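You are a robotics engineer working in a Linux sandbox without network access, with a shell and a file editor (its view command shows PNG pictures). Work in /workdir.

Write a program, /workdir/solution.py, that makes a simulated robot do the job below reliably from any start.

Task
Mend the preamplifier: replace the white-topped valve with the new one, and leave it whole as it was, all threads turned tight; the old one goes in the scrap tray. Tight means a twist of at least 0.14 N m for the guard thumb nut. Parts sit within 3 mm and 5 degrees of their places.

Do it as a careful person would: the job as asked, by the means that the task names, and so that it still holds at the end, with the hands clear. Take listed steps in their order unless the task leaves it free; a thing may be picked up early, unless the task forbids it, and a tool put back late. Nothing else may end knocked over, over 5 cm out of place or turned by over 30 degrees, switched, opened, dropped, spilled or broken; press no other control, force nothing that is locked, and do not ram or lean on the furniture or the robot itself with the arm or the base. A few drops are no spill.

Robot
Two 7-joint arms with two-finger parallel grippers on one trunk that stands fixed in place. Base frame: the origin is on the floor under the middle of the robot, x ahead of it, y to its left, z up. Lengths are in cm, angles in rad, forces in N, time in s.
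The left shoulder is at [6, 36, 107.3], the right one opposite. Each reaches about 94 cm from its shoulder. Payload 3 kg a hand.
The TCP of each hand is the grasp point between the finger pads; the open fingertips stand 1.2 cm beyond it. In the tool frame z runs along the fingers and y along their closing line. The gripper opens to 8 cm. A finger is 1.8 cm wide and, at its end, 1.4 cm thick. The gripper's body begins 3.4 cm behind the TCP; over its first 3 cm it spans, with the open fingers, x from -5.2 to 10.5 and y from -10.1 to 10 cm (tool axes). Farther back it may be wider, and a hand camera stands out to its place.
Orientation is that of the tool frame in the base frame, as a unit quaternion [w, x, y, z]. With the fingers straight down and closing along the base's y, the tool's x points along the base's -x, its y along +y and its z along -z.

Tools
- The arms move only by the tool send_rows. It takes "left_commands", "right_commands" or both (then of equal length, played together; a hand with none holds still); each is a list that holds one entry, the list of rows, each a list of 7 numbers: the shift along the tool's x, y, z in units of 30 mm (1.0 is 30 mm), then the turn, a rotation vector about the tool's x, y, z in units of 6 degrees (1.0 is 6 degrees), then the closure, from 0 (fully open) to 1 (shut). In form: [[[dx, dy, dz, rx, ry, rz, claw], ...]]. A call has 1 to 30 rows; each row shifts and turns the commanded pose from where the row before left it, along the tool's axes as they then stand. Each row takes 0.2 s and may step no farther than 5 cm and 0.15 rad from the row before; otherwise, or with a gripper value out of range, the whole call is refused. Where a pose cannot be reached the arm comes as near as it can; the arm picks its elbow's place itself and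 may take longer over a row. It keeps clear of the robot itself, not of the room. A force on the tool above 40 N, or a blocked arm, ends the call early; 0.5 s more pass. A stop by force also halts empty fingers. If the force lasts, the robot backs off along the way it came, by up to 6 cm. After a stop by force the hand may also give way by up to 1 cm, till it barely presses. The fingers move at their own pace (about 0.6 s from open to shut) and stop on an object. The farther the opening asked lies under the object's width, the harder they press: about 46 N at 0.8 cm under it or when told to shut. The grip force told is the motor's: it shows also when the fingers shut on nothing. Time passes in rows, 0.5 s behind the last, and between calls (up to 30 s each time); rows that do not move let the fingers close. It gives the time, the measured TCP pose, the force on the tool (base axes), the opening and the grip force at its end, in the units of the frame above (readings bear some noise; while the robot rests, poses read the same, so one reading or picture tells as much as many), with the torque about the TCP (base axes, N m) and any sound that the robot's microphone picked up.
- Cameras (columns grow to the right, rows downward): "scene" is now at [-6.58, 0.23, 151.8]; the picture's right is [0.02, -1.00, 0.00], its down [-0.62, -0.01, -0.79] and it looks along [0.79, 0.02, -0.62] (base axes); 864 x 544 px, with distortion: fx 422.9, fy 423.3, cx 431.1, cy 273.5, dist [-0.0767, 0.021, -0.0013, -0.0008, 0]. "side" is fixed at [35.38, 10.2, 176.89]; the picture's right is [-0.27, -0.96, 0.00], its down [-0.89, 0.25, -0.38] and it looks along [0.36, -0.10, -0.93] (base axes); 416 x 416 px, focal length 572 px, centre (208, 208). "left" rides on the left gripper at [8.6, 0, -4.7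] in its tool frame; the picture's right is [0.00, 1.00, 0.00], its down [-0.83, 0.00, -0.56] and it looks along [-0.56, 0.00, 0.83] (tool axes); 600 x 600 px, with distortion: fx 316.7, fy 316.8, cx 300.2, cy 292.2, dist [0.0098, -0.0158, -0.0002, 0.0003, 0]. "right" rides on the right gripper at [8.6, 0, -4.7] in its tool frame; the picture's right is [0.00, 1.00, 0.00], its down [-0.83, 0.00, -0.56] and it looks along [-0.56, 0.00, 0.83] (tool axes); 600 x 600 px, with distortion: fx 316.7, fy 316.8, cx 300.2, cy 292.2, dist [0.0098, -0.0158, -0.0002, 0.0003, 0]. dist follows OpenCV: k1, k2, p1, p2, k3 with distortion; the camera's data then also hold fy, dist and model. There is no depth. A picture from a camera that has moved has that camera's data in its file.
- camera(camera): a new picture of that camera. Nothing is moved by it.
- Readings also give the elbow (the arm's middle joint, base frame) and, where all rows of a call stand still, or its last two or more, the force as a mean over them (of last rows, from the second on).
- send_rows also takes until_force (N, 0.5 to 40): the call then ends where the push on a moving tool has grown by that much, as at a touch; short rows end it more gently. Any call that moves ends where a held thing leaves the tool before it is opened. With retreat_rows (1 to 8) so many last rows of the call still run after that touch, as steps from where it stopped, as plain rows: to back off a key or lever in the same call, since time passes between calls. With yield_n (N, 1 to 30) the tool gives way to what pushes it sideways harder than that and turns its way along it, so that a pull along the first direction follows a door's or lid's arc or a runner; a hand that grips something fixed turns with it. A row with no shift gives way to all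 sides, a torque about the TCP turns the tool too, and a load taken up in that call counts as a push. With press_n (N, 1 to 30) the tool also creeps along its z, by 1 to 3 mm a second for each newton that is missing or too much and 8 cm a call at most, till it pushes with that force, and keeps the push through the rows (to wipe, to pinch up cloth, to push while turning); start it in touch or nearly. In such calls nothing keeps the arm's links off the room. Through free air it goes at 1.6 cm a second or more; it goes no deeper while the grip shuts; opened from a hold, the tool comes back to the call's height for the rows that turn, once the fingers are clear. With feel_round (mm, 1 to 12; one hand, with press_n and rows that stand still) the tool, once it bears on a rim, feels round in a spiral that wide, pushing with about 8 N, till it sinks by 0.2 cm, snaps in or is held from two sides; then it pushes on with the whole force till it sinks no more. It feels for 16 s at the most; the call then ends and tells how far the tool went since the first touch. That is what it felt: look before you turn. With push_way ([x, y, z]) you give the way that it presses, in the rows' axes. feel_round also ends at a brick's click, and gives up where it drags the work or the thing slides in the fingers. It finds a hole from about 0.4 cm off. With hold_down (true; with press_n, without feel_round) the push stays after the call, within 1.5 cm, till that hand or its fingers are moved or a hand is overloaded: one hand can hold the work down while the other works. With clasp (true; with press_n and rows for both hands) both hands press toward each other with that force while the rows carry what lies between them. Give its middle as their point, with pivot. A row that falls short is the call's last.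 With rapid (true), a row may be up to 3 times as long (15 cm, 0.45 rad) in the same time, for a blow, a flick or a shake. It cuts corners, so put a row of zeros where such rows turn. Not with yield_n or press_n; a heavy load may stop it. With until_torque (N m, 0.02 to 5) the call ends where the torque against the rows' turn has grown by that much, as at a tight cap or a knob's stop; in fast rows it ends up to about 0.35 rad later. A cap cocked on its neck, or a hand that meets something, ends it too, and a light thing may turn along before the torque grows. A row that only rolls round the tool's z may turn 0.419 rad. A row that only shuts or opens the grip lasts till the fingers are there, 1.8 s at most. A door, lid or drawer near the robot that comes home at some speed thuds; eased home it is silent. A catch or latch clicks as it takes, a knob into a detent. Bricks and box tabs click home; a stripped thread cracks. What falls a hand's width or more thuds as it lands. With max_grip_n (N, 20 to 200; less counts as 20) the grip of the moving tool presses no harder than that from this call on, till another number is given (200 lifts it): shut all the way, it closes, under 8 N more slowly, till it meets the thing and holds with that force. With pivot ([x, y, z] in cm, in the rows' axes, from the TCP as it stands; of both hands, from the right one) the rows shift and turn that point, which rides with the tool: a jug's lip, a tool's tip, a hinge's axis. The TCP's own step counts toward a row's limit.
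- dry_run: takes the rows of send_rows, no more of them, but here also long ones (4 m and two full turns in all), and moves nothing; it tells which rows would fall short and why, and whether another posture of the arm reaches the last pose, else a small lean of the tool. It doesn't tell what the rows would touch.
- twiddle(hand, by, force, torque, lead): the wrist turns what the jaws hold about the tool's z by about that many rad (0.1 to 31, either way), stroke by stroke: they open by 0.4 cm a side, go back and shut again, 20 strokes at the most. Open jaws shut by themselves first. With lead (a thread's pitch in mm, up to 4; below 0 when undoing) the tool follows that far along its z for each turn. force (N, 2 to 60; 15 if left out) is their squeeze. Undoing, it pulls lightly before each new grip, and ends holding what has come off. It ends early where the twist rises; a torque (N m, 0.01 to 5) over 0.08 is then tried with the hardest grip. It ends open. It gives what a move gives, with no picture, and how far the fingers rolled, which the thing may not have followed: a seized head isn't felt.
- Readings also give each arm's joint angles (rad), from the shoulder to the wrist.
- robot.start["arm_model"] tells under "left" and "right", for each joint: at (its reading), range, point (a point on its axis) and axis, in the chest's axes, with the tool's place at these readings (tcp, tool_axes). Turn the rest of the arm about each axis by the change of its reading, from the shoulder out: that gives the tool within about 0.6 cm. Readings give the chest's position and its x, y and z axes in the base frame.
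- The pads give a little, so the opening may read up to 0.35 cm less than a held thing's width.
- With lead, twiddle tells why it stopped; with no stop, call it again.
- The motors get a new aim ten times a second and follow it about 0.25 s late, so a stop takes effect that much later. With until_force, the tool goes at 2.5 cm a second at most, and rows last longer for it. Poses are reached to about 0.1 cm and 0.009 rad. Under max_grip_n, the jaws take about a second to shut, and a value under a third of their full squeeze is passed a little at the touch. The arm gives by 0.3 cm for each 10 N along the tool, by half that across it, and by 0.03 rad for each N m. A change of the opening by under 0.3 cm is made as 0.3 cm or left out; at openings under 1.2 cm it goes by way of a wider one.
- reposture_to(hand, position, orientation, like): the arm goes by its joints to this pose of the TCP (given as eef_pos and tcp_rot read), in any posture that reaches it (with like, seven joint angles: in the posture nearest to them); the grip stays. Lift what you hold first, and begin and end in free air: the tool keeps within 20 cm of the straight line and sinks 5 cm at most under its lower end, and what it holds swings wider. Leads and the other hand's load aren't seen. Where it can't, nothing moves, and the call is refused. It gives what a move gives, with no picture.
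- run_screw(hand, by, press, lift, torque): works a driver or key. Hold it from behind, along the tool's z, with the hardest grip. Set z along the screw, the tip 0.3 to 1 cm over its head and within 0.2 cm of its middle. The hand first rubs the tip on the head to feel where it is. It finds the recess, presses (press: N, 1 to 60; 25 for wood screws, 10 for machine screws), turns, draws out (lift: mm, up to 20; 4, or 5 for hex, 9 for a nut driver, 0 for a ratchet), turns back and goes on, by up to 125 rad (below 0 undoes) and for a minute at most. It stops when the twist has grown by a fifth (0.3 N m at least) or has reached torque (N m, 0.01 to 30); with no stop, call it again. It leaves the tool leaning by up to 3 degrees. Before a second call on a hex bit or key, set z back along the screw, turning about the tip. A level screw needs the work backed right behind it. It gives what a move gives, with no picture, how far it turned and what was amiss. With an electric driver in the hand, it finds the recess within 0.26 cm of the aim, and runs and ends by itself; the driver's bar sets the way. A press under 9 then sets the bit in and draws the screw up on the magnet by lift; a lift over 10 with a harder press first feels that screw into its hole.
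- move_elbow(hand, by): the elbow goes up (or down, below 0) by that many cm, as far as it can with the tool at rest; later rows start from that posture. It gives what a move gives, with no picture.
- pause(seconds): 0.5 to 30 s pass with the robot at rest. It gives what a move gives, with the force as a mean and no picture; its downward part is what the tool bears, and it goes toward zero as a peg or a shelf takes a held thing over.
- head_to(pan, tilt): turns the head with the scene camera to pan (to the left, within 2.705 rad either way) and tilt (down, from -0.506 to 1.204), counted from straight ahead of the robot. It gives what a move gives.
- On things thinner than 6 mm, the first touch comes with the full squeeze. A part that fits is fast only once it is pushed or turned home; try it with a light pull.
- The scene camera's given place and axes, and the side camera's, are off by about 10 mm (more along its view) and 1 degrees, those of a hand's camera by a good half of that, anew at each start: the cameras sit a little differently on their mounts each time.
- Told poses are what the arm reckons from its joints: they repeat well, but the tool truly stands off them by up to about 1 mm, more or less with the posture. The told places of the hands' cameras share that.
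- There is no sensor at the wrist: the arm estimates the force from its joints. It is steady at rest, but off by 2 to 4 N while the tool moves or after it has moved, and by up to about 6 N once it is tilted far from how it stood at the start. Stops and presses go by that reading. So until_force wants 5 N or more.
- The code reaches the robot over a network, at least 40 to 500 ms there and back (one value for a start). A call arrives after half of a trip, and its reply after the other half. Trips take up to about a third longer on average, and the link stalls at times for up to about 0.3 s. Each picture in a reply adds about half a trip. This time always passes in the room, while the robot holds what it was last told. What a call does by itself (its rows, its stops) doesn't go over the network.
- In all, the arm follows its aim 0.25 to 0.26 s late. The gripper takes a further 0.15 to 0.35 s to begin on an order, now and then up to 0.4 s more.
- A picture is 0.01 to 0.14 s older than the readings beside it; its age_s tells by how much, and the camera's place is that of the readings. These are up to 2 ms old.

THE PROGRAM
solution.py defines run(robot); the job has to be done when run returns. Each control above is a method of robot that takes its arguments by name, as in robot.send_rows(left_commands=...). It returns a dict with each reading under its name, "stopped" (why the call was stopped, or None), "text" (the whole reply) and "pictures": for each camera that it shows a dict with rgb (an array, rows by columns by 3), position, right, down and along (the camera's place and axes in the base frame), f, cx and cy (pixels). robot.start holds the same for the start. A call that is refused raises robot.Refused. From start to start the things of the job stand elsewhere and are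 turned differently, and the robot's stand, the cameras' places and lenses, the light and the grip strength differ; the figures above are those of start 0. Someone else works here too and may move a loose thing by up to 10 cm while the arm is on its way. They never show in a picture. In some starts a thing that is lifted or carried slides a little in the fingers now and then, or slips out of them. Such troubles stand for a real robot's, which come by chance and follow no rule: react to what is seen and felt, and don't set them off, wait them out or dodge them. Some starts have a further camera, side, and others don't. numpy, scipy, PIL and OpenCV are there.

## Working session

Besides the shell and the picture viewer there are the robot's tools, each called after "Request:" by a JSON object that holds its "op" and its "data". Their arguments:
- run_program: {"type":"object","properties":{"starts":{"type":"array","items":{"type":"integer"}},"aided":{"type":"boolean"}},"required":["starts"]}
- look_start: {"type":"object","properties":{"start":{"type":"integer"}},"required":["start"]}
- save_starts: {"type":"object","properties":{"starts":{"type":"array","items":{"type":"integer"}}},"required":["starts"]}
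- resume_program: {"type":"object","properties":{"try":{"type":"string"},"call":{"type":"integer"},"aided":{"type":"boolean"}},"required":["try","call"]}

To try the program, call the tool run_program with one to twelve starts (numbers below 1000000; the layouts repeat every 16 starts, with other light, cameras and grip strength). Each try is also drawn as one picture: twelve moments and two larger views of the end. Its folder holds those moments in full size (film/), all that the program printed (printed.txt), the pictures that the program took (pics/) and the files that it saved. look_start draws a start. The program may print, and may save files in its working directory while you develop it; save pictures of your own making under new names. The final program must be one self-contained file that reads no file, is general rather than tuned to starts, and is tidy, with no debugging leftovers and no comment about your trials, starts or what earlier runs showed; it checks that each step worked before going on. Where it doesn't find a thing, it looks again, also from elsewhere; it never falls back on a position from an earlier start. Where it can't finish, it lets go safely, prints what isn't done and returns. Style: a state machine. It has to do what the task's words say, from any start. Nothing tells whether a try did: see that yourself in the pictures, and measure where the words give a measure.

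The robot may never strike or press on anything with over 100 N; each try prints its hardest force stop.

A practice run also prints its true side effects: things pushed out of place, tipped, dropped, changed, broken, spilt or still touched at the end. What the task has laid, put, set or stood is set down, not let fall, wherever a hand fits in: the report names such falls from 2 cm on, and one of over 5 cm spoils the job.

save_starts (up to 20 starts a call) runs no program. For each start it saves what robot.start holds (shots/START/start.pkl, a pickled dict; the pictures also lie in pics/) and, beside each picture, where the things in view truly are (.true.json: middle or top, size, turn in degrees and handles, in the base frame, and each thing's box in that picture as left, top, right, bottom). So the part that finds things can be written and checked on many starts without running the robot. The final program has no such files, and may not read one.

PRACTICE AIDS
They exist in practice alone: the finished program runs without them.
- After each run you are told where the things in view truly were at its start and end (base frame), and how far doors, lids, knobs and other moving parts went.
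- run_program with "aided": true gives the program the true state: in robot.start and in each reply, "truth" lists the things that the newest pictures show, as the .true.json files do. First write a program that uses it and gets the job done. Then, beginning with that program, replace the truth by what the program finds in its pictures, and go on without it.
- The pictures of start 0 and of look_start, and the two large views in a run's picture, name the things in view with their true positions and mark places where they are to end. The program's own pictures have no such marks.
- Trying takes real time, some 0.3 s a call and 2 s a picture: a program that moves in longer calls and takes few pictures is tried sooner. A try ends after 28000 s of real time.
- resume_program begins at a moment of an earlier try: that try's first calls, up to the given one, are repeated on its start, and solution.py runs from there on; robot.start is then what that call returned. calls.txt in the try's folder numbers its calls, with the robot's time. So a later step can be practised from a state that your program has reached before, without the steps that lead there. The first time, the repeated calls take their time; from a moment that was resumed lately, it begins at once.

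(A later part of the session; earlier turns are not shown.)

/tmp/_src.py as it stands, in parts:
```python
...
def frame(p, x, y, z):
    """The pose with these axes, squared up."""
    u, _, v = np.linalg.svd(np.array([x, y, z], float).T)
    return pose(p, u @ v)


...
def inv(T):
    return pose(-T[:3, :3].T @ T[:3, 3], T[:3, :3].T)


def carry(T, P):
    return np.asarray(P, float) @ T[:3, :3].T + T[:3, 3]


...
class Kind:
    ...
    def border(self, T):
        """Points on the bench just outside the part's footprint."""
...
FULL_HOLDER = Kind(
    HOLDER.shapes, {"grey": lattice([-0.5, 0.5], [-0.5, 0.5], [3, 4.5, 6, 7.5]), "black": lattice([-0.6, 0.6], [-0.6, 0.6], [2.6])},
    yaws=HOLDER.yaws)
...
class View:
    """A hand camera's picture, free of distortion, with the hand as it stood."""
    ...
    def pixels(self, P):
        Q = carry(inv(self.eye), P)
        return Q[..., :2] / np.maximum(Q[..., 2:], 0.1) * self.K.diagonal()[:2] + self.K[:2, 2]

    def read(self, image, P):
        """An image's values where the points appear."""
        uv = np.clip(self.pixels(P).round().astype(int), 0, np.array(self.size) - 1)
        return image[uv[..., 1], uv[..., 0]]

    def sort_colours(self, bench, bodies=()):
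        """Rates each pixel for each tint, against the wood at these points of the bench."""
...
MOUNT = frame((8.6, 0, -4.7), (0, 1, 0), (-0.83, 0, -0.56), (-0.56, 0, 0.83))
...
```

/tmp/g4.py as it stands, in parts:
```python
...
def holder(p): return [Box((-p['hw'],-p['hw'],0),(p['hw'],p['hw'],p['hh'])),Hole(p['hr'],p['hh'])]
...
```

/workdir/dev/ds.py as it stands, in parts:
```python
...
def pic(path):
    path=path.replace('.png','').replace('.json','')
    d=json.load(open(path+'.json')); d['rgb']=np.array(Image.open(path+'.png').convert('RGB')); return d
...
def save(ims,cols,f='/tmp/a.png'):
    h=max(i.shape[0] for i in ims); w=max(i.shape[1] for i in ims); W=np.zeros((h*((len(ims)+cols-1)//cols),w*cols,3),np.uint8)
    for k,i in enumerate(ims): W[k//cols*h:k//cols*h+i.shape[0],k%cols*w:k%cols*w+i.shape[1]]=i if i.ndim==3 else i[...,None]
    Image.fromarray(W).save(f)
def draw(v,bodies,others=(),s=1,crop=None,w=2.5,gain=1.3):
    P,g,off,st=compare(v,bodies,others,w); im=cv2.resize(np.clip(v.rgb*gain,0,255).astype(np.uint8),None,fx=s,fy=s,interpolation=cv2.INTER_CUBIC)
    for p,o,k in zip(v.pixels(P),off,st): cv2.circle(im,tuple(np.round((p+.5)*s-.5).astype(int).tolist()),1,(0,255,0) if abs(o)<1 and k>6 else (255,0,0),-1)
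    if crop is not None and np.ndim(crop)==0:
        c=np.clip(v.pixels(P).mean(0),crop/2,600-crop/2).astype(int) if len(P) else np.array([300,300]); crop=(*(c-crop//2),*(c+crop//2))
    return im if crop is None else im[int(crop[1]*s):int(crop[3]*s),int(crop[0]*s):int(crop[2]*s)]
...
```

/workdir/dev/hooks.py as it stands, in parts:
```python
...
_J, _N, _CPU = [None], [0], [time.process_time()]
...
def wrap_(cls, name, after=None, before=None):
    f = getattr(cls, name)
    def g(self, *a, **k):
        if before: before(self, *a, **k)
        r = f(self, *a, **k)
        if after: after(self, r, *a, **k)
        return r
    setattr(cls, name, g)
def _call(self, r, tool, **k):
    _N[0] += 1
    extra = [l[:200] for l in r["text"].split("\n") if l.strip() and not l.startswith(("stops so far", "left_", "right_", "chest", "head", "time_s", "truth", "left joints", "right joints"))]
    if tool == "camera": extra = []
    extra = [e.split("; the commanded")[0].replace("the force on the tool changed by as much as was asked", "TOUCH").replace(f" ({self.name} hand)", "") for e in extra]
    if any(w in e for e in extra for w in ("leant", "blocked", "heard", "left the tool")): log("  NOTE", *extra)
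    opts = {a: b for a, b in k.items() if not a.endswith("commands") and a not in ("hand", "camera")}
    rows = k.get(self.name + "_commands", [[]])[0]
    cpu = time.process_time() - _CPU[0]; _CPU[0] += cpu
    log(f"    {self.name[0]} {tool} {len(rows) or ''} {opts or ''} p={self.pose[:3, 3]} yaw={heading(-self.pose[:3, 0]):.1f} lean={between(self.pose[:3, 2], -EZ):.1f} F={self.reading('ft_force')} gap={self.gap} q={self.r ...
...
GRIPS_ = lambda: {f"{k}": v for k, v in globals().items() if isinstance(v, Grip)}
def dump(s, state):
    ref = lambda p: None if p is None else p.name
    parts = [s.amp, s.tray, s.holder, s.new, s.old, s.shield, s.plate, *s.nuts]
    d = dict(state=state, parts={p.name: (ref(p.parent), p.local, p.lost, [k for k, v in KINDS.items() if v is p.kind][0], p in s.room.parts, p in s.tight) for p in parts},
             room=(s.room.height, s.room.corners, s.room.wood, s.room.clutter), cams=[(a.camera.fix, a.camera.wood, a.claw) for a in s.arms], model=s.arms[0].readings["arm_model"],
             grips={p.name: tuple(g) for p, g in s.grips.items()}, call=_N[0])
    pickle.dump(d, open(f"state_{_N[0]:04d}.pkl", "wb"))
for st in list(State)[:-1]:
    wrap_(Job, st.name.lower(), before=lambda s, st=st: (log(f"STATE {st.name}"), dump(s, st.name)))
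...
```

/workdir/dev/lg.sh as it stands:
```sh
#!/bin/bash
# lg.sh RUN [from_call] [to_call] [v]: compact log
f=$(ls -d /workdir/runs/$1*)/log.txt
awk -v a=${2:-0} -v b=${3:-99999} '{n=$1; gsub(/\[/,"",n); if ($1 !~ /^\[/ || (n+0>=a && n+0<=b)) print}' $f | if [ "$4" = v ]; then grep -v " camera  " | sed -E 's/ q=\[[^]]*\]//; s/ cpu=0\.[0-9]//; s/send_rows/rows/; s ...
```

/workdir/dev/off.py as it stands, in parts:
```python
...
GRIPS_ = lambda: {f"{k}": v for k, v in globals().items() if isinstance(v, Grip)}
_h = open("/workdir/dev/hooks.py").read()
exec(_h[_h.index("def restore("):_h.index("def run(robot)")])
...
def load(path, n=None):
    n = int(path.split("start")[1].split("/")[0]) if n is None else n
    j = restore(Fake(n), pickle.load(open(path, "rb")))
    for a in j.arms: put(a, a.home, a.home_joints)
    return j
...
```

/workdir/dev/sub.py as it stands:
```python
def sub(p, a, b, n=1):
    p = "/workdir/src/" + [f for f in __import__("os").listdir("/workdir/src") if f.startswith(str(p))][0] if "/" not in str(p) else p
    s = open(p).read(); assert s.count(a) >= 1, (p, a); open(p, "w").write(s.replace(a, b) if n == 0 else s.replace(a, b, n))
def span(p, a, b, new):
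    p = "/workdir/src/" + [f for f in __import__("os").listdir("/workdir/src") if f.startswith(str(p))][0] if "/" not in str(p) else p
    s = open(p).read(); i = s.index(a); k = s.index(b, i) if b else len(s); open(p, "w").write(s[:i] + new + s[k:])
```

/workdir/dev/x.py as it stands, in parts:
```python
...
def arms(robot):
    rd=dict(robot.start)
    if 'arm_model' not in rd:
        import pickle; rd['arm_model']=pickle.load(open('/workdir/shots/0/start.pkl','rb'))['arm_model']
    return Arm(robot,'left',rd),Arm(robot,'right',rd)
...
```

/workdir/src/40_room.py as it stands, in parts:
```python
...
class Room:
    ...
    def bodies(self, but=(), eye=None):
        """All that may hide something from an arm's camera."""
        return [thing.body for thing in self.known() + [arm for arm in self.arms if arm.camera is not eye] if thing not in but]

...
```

```bash
cd /workdir; dev/lg.sh 023 46 70 v | cut -c1-170; ls runs/023_start3/pics | grep png | sed -n 1,40p | tr '\n' ' '
```

```text
[46 73s] hold new valve sup=0.77 move=[ 0.15 0. -0.18] -1.6 belief ERR [-0.17 0.06 0.03] yaw 32.6/-73.0 tilt 92.4/92 fit ERR [-0.04 0.06 -0.19] yaw 32.9/-73.0 tilt 94.0/9
[47 79s] l rows 23 p=[80.4 33.67 89.9 ] yaw=127.1 lean=78.2 F=[-0.1 -1. 0.8] gap=2.66
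[48 79s] hold new valve sup=0.53 move=[-0.11 -0. -0.14] -1.5 belief ERR [-0.15 -0.08 -0.02] yaw -52.8/119.0 tilt 0.1/0 fit ERR [-0.27 -0.08 -0.21] yaw -52.8/119.0 tilt 1.
[48 79s] measure preamplifier sup=0.62 d=[-0.21 0.13 0. ] at [76.01 15.14 80. ] -0.06 
[48 79s] measure holder sup=0.92 d=[-0.21 0.03 0. ] at [83.9 28.82 80. ] 7.61 ERR [-0.1 0.12 -0. ] yaw 7.6/-83.0 tilt 0.0/0
[48 79s] measure holder sup=0.92 d=[-0. -0. 0.] at [83.9 28.82 80. ] 7.63 ERR [-0.1 0.12 -0. ] yaw 7.6/-83.0 tilt 0.0/0
[49 81s] l rows 4 p=[83.76 28.91 89.97] yaw=127.6 lean=78.2 F=[0.3 1.1 0.5] gap=2.66
[50 82s] l rows 2 p=[83.77 29.1 88.35] yaw=127.6 lean=78.1 F=[ 1.8 -0.5 1.4] gap=2.66
[51 83s] l rows 2 p=[83.78 28.96 88.34] yaw=127.6 lean=78.1 F=[1.6 0. 1.1] gap=2.66
[52 86s] l rows 13 {'until_force': 6.0} p=[83.77 28.94 86.4 ] yaw=128.3 lean=78.5 F=[1.4 0. 3.8] gap=2.66 stopped in row 13: TOUCH
[52 86s] probe new valve off=[ 0.02 -0.09 -0.14] yaw=-0.02
[52 86s] let go new valve [83.91 28.73 80.46] [83.9 28.82 80.6 ]
[53 87s] l rows 1 p=[83.77 28.94 86.39] yaw=128.6 lean=78.5 F=[1.1 0. 3.6] gap=4.54
[54 89s] l rows 6 p=[83.76 28.93 91.36] yaw=128.6 lean=78.5 F=[ 2.3 -0.3 1.3] gap=4.54
[54 89s] STATE UNDO_NUTS
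[54 89s] choose left nut ('left', array([0. , 0. , 1.45]), array([ 0., 0., -1.]))
[55 90s] l rows 1 p=[83.76 28.93 91.36] yaw=128.3 lean=78.5 F=[ 2.4 -0.3 1.3] gap=3.87
[56 100s] l rows 30 p=[75.5 24.04 99.82] yaw=-59.5 lean=28.4 F=[0.7 1.2 0.1] gap=3.87 cpu=3.0
[57 104s] l rows 17 p=[76.01 20.71 99.96] yaw=-165.1 lean=0.3 F=[0.1 0.2 0.1] gap=3.87
[58 104s] measure preamplifier sup=0.55 d=[ 0.13 -0.1 0. ] at [76.14 15.04 80. ] 0.15 
[58 104s] measure holder sup=0.63 d=[ 0.1 -0.11 0. ] at [84. 28.71 80. ] 6.25 ERR [ 0.1 0.01 -0. ] yaw 6.2/-83.0 tilt 0.0/0
[58 104s] NOT CONFIRMED holder
[58 104s] seek holder False
[58 104s] TROUBLE UNDO_NUTS: not where it was: the holder
[59 110s] l rows 25 p=[63.21 36.95 99.86] yaw=0.3 lean=10.0 F=[ 0.5 -1. -1.6] gap=3.87
[61 113s] l rows 8 p=[ 47.96 36.06 118.21] yaw=-0.0 lean=0.3 F=[ 1.3 0.8 -1. ] gap=3.87
[62 119s] l reposture_to {'position': [48.01, 35.99, 118.3], 'orientation': [np.float64(0.0), np.float64(0.0), np.float64(1.0), np.float64(0.0)], 'like': [-0.027716351070
[63 122s] r rows 12 p=[63.47 -8.43 99.9 ] yaw=-0.7 lean=9.9 F=[-0.4 -3.3 -0.7] gap=8.0
[64 122s] measure preamplifier sup=0.61 d=[ 0.25 -0.2 0. ] at [76.39 14.83 80. ] -0.13 
[64 122s] seek holder False
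[64 122s] seek holder False
[65 126s] r rows 12 p=[ 48.15 -36.11 118.37] yaw=0.3 lean=0.0 F=[-1.2 -0.2 -0.1] gap=8.0 cpu=1.1
[66 129s] l rows 11 p=[ 74.16 27.16 100.46] yaw=50.1 lean=9.8 F=[ 0.4 0. -0.5] gap=3.87
[68 131s] l rows 4 p=[ 74.23 16.85 100.75] yaw=50.4 lean=10.1 F=[ 0.6 -0.1 -1.1] gap=3.87
[69 131s] measure preamplifier sup=0.58 d=[-0.16 0.2 0. ] at [76.24 15.03 80. ] 0.10 
[69 131s] measure scrap tray sup=0.74 d=[ 0.08 -0.05 0. ] at [ 80.38 -20.01 80. ] 118.29 ERR [ 0.18 -0.01 -0. ] yaw 118.3/-61.0 tilt 0.0/0
[69 131s] seek holder False
[69 131s] seek holder False
[70 138s] l rows 16 p=[ 74.22 41.55 100.44] yaw=-50.6 lean=10.1 F=[-0.2 -0.1 -0.3] gap=3.87 cpu=2.5
043_right.png 048_left.png 052_left.png 058_left.png 061_left.png 073_left.png 076_left.png 081_right.png 085_left.png 087_left.png 090_left.png 092_left.png 095_left.png 098_right.png 103_left.png 105_left.png 108_left.png 110_left.png 112_left.png 117_right.png 121_left.png 123_left.png 125_left.png 128_left.png 130_left.png 134_right.png 137_left.png 139_left.png 142_left.png 144_left.png 146_left.png 150_right.png 153_left.png 155_left.png 158_left.png 160_left.png 162_left.png 167_right.png 170_left.png 172_left.png 
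```

```bash
cd /workdir; df -h . | tail -1; python - <<'EOF'
exec(open("/workdir/dev/sub.py").read())
sub("dev/hooks.py", '''def dump(s, state):''', '''def dump(s, state, **more):''')
sub("dev/hooks.py", '''    pickle.dump(d, open(f"state_{_N[0]:04d}.pkl", "wb"))
''', '''    if more: d.update(more); d["room"] = (*d["room"][:2], d["room"][2].astype(np.float32), d["room"][3].astype(np.float32))
    pickle.dump(d, open(f"{'view' if more else 'state'}_{_N[0]:04d}.pkl", "wb"))
def _pic(arm, v):
    p = dict(arm.readings["pictures"][arm.name]); p["rgb"] = cv2.imencode(".png", np.ascontiguousarray(p["rgb"]))[1]
    dump(_J[0], "", pic=p, arm=arm.name, readings={k: v for k, v in arm.readings.items() if k != "pictures"})
wrap_(Arm, "picture", _pic)
''')
sub("dev/hooks.py", '''if a not in ("hand", "camera")}''' if 0 else '''a not in ("hand", "camera")}''', '''a not in ("hand", "camera", "position", "orientation", "like")}''')
EOF
cat >> dev/off.py <<'EOF'
def at(run, call):
    """job and view at a picture of a run"""
    path = glob.glob(f"/workdir/runs/{run}*/view_{call:04d}.pkl")[0]; d = pickle.load(open(path, "rb")); j = load(path)
    j.arms[0].readings.update(d["readings"]); arm = j.arms[d["arm"] == "right"]
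    v = View({**d["pic"], "rgb": cv2.imdecode(d["pic"]["rgb"], 1)}, arm.camera, arm.pose, arm.gap)
    if j.room.corners is not None: v.sort_colours(j.room.wood, j.room.bodies(eye=arm.camera))
    return j, arm, v
def calls(run): return sorted(int(f[-8:-4]) for f in glob.glob(f"/workdir/runs/{run}*/view_*.pkl"))
exec(open("/workdir/dev/ds.py").read())
EOF
cat > /tmp/a.py <<'EOF'
exec(open("/workdir/dev/off.py").read())
j = load("/workdir/runs/023_start3/state_0054.pkl"); L = j.arms[0]; ims = []
for f in ("073", "076", "085", "087"):
    p = pic(f"/workdir/runs/023_start3/pics/{f}_left"); T = frame(*(p[k] for k in ("position", "right", "down", "along"))) @ inv(MOUNT)
    v = View(p, L.camera, T, 3.87); v.sort_colours(j.room.wood, j.room.bodies(eye=L.camera))
    c = np.clip(v.pixels(j.new.middle).astype(int), 100, 500); sl = np.s_[c[1] - 100:c[1] + 100, c[0] - 100:c[0] + 100]
    big = lambda a: cv2.resize(a, None, fx=1.5, fy=1.5)
    ims += [draw(v, [j.holder.body, j.new.body], j.room.bodies([j.holder, j.new], L.camera), 1.5, (c[0] - 100, c[1] - 100, c[0] + 100, c[1] + 100))] + [big((v.tints[t][sl] * 255).astype(np.uint8)) for t in ("grey", "black", "shade")]
    print([(t, v.read(v.tints[t], carry(j.holder.pose, P)).mean()) for t, P in FULL_HOLDER.tints.items()], v.read(v.tints["wood"], FULL_HOLDER.border(j.holder.pose)).mean())
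save([ims[r * 4 + c] for r in range(4) for c in range(3)], 6)
EOF
python /tmp/a.py
```

```text
/dev/vda        252G  2.1G   80G   3% /
[('grey', np.float32(0.81542313)), ('black', np.float32(0.18841663))] 0.71464735
[('grey', np.float32(0.82793474)), ('black', np.float32(0.0))] 0.8706244
[('grey', np.float32(0.9260582)), ('black', np.float32(0.37311473))] 0.85
[('grey', np.float32(0.6875)), ('black', np.float32(1.0))] 0.2
```

View /tmp/a.png

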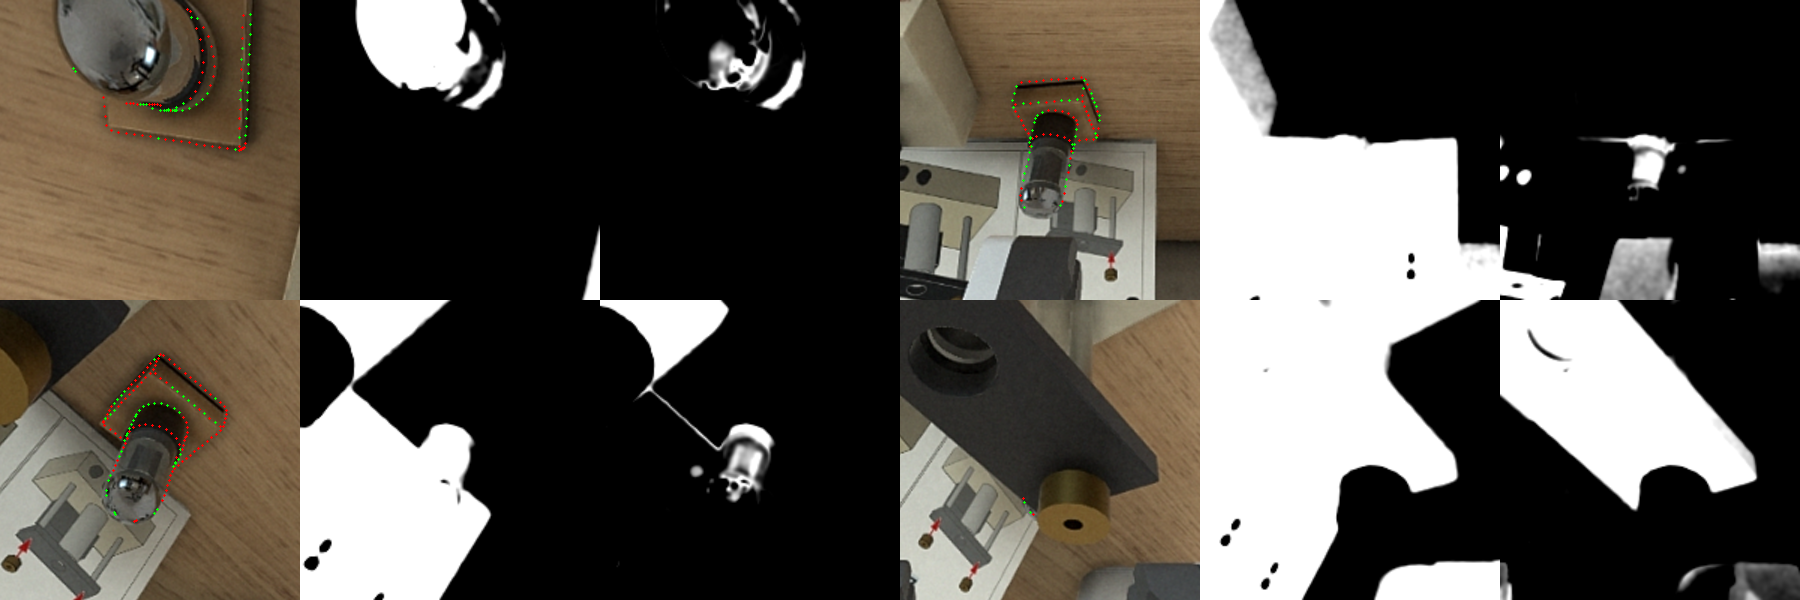

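```bash
cd /workdir; wc -l src/*.py dev/*.py dev/*.sh; cat src/00_head.py src/10_geometry.py src/15_parts.py
```

```text
    14 src/00_head.py
   208 src/10_geometry.py
   116 src/15_parts.py
   248 src/20_vision.py
   215 src/30_arm.py
   173 src/40_room.py
   357 src/50_skills.py
   399 src/60_job.py
   122 dev/arm_old.py
    53 dev/ds.py
    60 dev/geo_fit.py
    91 dev/hooks.py
    39 dev/kin.py
    72 dev/lib0.py
    17 dev/mk.py
    15 dev/mont.py
    46 dev/off.py
    71 dev/plan.py
     6 dev/sub.py
     2 dev/v.py
    22 dev/vis.py
    22 dev/x.py
     5 dev/build.sh
     4 dev/lg.sh
  2377 total
import itertools
from collections import Counter
from contextlib import suppress
from enum import Enum
from typing import NamedTuple

import cv2
import numpy as np
from scipy.ndimage import binary_opening
from scipy.sparse import coo_matrix
from scipy.sparse.csgraph import connected_components
from scipy.spatial import KDTree
from scipy.spatial.transform import Rotation

# ---------------------------------------------------------------- geometry (cm; poses are 4 x 4)

EX, EY, EZ = np.eye(3)


def unit(v):
    return v / np.maximum(np.linalg.norm(v, axis=-1, keepdims=True), 1e-12)


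def pose(p=(0, 0, 0), R=np.eye(3)):
    T = np.zeros((*np.broadcast_shapes(np.shape(p)[:-1], np.shape(R)[:-2]), 4, 4))
    T[..., :3, :3], T[..., :3, 3], T[..., 3, 3] = R, p, 1
    return T


def rotation(v):
    """The matrices for rotation vectors."""
    return Rotation.from_rotvec(np.reshape(v, (-1, 3))).as_matrix().reshape(*np.shape(v), 3)


def frame(p, x, y, z):
    """The pose with these axes, squared up."""
    u, _, v = np.linalg.svd(np.array([x, y, z], float).T)
    return pose(p, u @ v)


def shift(x=0.0, y=0.0, z=0.0):
    return pose((x, y, z))


def turn(axis, degrees):
    return pose(R=rotation(axis * np.radians(degrees)))


def twist(v):
    """The pose for six numbers: a shift and a rotation vector."""
    return pose(v[..., :3], rotation(v[..., 3:]))


def rotvec(R):
    return Rotation.from_matrix(R[:3, :3]).as_rotvec()


def inv(T):
    return pose(-T[:3, :3].T @ T[:3, 3], T[:3, :3].T)


def carry(T, P):
    return np.asarray(P, float) @ T[:3, :3].T + T[:3, 3]


def heading(v):
    return float(np.degrees(np.arctan2(v[1], v[0])))


def wrap(degrees):
    return (degrees + 180.0) % 360.0 - 180.0


def between(a, b):
    """The angle between two directions, in degrees."""
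    return float(np.degrees(np.arccos(np.clip(unit(a) @ unit(b), -1, 1))))


def apart(A, B):
    """How far two poses differ: (cm, degrees)."""
    D = inv(A) @ B
    return float(np.linalg.norm(D[:3, 3])), float(np.degrees(np.linalg.norm(rotvec(D))))


def raised(T, dz):
    return shift(z=dz) @ T


def lattice(xs, ys, zs):
    return np.array(list(itertools.product(xs, ys, zs)), float)


def stroke(a, b, step):
    """Points and tangents along a straight edge."""
    a, b = np.asarray(a, float), np.asarray(b, float)
    n = max(2, int(np.linalg.norm(b - a) / step))
    return a + np.outer((np.arange(n) + 0.5) / n, b - a), np.tile(unit(b - a), (n, 1))


def circle(centre, r, step):
    """Points and tangents round a circle about z."""
    t = np.linspace(0, 2 * np.pi, max(12, int(2 * np.pi * r / step)), endpoint=False)
    return (np.asarray(centre, float) + r * np.stack([np.cos(t), np.sin(t), 0 * t], 1),
            np.stack([-np.sin(t), np.cos(t), 0 * t], 1))


class Box:
    """A block between two corners. Its edges count as outline unless it is plain."""

    def __init__(self, lo, hi, plain=False):
        self.lo, self.hi = np.minimum(lo, hi).astype(float), np.maximum(lo, hi).astype(float)
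        self.plain = plain

    def outline(self, eye, step):
        edges, ends = [], (self.lo, self.hi)
        for k in range(0 if self.plain else 3):
            i, j = (k + 1) % 3, (k + 2) % 3
            for si, sj in itertools.product((0, 1), repeat=2):
                if (eye[i] - ends[si][i]) * (si - 0.5) > 0 or (eye[j] - ends[sj][j]) * (sj - 0.5) > 0:
                    a, b = self.lo.copy(), self.hi.copy()
                    a[i] = b[i] = ends[si][i]
                    a[j] = b[j] = ends[sj][j]
                    edges.append(stroke(a, b, step))
        return edges

    def hides(self, eye, P):
        d = P - eye
        d = np.where(np.abs(d) < 1e-9, 1e-9, d)
        t0, t1 = (self.lo + 0.03 - eye) / d, (self.hi - 0.03 - eye) / d
        return np.maximum(np.minimum(t0, t1).max(-1), 0) < np.minimum(np.maximum(t0, t1).min(-1), 1)

    def distance(self, P):
        q = np.maximum(self.lo - P, P - self.hi)
        return np.linalg.norm(np.maximum(q, 0), axis=-1) + np.minimum(q.max(-1), 0)

    def skin(self, step):
        ticks = [np.linspace(a, b, 2 + int((b - a) / step)) for a, b in zip(self.lo, self.hi)]
        P = np.stack(np.meshgrid(*ticks), -1).reshape(-1, 3)
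        return P[self.distance(P) > -1e-6]


class Round:
    """An upright cylinder or cone from z0 to z1; `rims` tells which of its two rims show as edges."""

    def __init__(self, r, z0, z1, x=0.0, y=0.0, r1=None, rims=(True, True), plain=False):
        self.r0, self.r1, self.z0, self.z1 = r, r if r1 is None else r1, z0, z1
        self.xy, self.rims, self.plain = np.array([x, y], float), rims, plain

    def outline(self, eye, step):
        if self.plain:
            return []
        ends = ((self.r0, self.z0), (self.r1, self.z1))
        edges = [circle((*self.xy, z), r, step) for (r, z), shown in zip(ends, self.rims) if shown]
        off = eye[:2] - self.xy
        at_eye = self.r0 + (self.r1 - self.r0) * (eye[2] - self.z0) / (self.z1 - self.z0)
        if abs(at_eye) < np.linalg.norm(off):
            for side in (-1, 1):
                t = np.arctan2(off[1], off[0]) + side * np.arccos(at_eye / np.linalg.norm(off))
                way = np.array([np.cos(t), np.sin(t)])
                edges.append(stroke(*[(*(self.xy + r * way), z) for r, z in ends], step))
        return edges

    def hides(self, eye, P):
        d, off = P - eye, eye[:2] - self.xy
        a, b = np.maximum((d[..., :2] ** 2).sum(-1), 1e-9), d[..., :2] @ off
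        disc = b * b - a * (off @ off - (min(self.r0, self.r1) - 0.03) ** 2)
        root = np.sqrt(np.maximum(disc, 0))
        dz = np.where(np.abs(d[..., 2]) < 1e-9, 1e-9, d[..., 2])
        t0, t1 = (self.z0 + 0.02 - eye[2]) / dz, (self.z1 - 0.02 - eye[2]) / dz
        enter = np.maximum(np.maximum((-b - root) / a, np.minimum(t0, t1)), 0)
        return (disc > 0) & (enter < np.minimum(np.minimum((-b + root) / a, np.maximum(t0, t1)), 1))

    def distance(self, P):
        q = np.stack([np.linalg.norm(P[..., :2] - self.xy, axis=-1) - max(self.r0, self.r1),
                      np.maximum(self.z0 - P[..., 2], P[..., 2] - self.z1)], -1)
        return np.linalg.norm(np.maximum(q, 0), axis=-1) + np.minimum(q.max(-1), 0)

    def skin(self, step):
        ups = np.linspace(0, 1, 2 + int((self.z1 - self.z0) / step))
        return np.vstack([circle((*self.xy, self.z0 + u * (self.z1 - self.z0)),
                                 self.r0 + u * (self.r1 - self.r0), step)[0] for u in ups])


class Hole:
    """The mouth of a hole in a face that looks up (+1) or down (-1); it is outline only."""

    def __init__(self, r, z, x=0.0, y=0.0, facing=1):
        self.r, self.centre, self.facing = r, np.array([x, y, z], float), facing

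    def outline(self, eye, step):
        seen = self.facing * unit(eye - self.centre)[2] > 0.2
        return [circle(self.centre, self.r, step / 3)] if seen else []


def solids(shapes):
    return [s for s in shapes if not isinstance(s, Hole)]


def skin(shapes, step):
    return np.vstack([s.skin(step) for s in solids(shapes)])


def hidden(bodies, eye, P):
    """Which points the bodies, given as (shapes, pose), hide from the eye."""
    gone = np.zeros(P.shape[:-1], bool)
    for shapes, T in bodies:
        local_eye, local = carry(inv(T), eye), carry(inv(T), P)
        for s in solids(shapes):
            gone |= s.hides(local_eye, local)
    return gone


def distance(bodies, P):
    """How far each point is from the nearest of the bodies."""
    least = np.full(P.shape[:-1], 99.0)
    for shapes, T in bodies:
        local = carry(inv(T), P)
        for s in solids(shapes):
            least = np.minimum(least, s.distance(local))
    return least


# ---------------------------------------------------------------- the parts


class Kind:
    """One sort of part: its shapes, points inside it by their tint, and how it can rest on the bench."""

    def __init__(self, shapes, tints, rests=(np.eye(4),), yaws=(0,)):
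        self.shapes, self.tints, self.rests, self.yaws = shapes, tints, rests, yaws
        self.skin = skin(shapes, 0.7)
        self.middle = np.vstack(list(tints.values())).mean(0)
        self.round = len(yaws) == 1

    def nearest_likeness(self, T, before):
        """The turn about its own axis that leaves a part at T looking the same and brings it nearest to `before`."""
        period = 1 if self.round else self.yaws.stop if self.yaws.start == 0 else 360
        if before is None or period == 360:
            return np.eye(4)
        return turn(EZ, period * round(heading((inv(T) @ before)[:3, 0]) / period))

    def border(self, T):
        """Points on the bench just outside the part's footprint."""
        P = carry(T, self.skin)
        hull = cv2.convexHull(P[:, :2].astype(np.float32))[:, 0]
        rim = np.vstack([np.linspace(a, b, 12) for a, b in zip(hull, np.roll(hull, -1, 0))])
        run = np.cumsum(np.linalg.norm(np.diff(rim, axis=0, prepend=rim[:1]), axis=1))
        rim = rim[np.searchsorted(run, np.linspace(0, run[-1], 20, endpoint=False))]
        out = unit(np.roll(rim, -1, 0) - np.roll(rim, 1, 0))[:, ::-1] * (1, -1)
        return np.column_stack([rim + 1.1 * out, np.full(len(rim), P[:, 2].min())])


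STUD_Y, STUD_TOP, SOCKET_TOP, CHASSIS_TOP = 5.6, 15.5, 6.05, 4.45
AMP = Kind(
    [Box((-3.82, -7.95, 0), (7.19, 7.95, CHASSIS_TOP)), Box((4.17, -3.94, CHASSIS_TOP), (6.88, 3.94, 8.41)),
     Box((-4.9, -6.45, 1.55), (-3.82, -1.7, 3.15), plain=True), Round(1.66, CHASSIS_TOP, SOCKET_TOP),
     *[s for y in (-STUD_Y, STUD_Y) for s in (Round(0.5, CHASSIS_TOP, 13.4, y=y, rims=(False, True)),
                                              Round(0.24, 13.4, STUD_TOP - 0.1, y=y, rims=(False, False)))]],
    {"pale": np.vstack([lattice([-3], [-0.5, 1.5, 3.5, 7], [3]), lattice([-3, 0, 3], [-7.2, 7.2], [3.8])]),
     "grey": lattice([5.5], [-3, 0, 3], [7.5])},
    yaws=range(-30, 31, 6))
NUT = Kind(
    [Round(0.65, 0, 0.39, plain=True), Round(1.05, 0.39, 1.51), Hole(0.25, 1.51)],
    {"brass": lattice([-0.55, 0.55], [-0.55, 0.55], [0.6, 1.1])})
PLATE = Kind(
    [Box((-2.18, -6.8, 0), (2.18, 6.8, 0.98)), Hole(1.19, 0.98), Hole(0.33, 0.98, y=-STUD_Y), Hole(0.33, 0.98, y=STUD_Y)],
    {"dark": lattice([-1.5, 1.5], [-6, -3, 0, 3, 6], [0.5])},
    yaws=range(0, 180, 10))
SHIELD = Kind(
    [Round(1.92, 0, 8.65), Hole(1.0, 8.65)],
    {"grey": lattice([-0.9, 0.9], [-0.9, 0.9], [0.8, 3.1, 5.5, 7.8])})
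LYING = shift(z=1.55) @ turn(EY, 92.4) @ shift(z=-4.1)
VALVE = Kind(
    [Round(0.38, 0, 1.4, rims=(False, False)), Round(0.92, 0.4, 1.4, rims=(False, False)), Round(1.53, 1.4, 3.38),
     *[Round(r0, z0, z1, r1=r1, rims=(False, False)) for (r0, z0), (r1, z1)
       in itertools.pairwise([(1.39, 3.38), (1.39, 7.0), (1.2, 7.6), (0.8, 7.98), (0.29, 8.17)])]],
    {"black": lattice([-0.7, 0.7], [-0.7, 0.7], [1.9, 2.8]), "grey": lattice([-0.4, 0.4], [-0.4, 0.4], [1, 4.2, 5.6, 7])},
    rests=(LYING,), yaws=range(0, 360, 15))
HOLDER = Kind(
    [Box((-2.5, -2.5, 0), (2.5, 2.5, 2.0)), Hole(1.04, 2.0)],
    {"shade": lattice([-0.3, 0.3], [-0.3, 0.3], [2]), "wood": circle((0, 0, 2), 1.85, 0.9)[0]},
    yaws=range(0, 90, 15))
IN_HOLDER = shift(z=0.6)
FULL_HOLDER = Kind(
    HOLDER.shapes, {"grey": lattice([-0.5, 0.5], [-0.5, 0.5], [3, 4.5, 6, 7.5]), "black": lattice([-0.6, 0.6], [-0.6, 0.6], [2.6])},
    yaws=HOLDER.yaws)
TRAY = Kind(
    [Box((-6.17, -3.6, 0), (6.17, 3.6, 2.2))],
    {"red": lattice([-5.2, -2, 2, 5.2], [-2.7, 0, 2.7], [1.2])},
    yaws=range(0, 180, 12))


class Part:
    """A thing of the job. It rides on its parent (another part or a hand) or stands on the bench by itself."""

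    def __init__(self, name, kind, parent=None, local=None):
        self.name, self.kind, self.parent, self.local = name, kind, parent, local
        self.seat, self.lost = local, parent is None

    @property
    def known(self):
        return self.parent.known if isinstance(self.parent, Part) else not self.lost

    @property
    def pose(self):
        return self.local if self.parent is None else self.parent.pose @ self.local

    @pose.setter
    def pose(self, T):
        self.local = T if self.parent is None else inv(self.parent.pose) @ T

    @property
    def body(self):
        return self.kind.shapes, self.pose

    @property
    def middle(self):
        return carry(self.pose, self.kind.middle)

    def attach(self, parent, T=None):
        T = self.pose if T is None else T
        self.parent, self.lost = parent, False
        self.pose = T


def finger_shapes(gap, grow=0.0):
    """The fingers, in the tool frame."""
    return [Box((-0.92 - grow, s * (gap / 2 - grow), z0), (0.92 + grow, s * (gap / 2 + thick + grow), z1 + grow))
            for s in (-1, 1) for z0, z1, thick in ((-0.8, 1.2, 1.5), (-1.8, -0.8, 2.1), (-3.4, -1.8, 2.65))]


PALM = [Box((-2.6, -10.2, -6.0), (2.6, 10.2, -3.4))]
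HAND = [*PALM, Box((-3.2, -10.3, -10.5), (3.2, 10.3, -6.0)), Box((-5.4, -1.8, -10.0), (-2.0, 1.8, -5.6)),
        Box((6.8, -1.6, -7.0), (10.6, 1.6, -3.2)), Box((3.0, -1.0, -12.0), (9.0, 1.0, -6.5)),
        Round(4.6, -14.0, -10.0), Round(5.6, -26.0, -14.0)]
HAND_SKIN = skin(HAND, 2.0)
```

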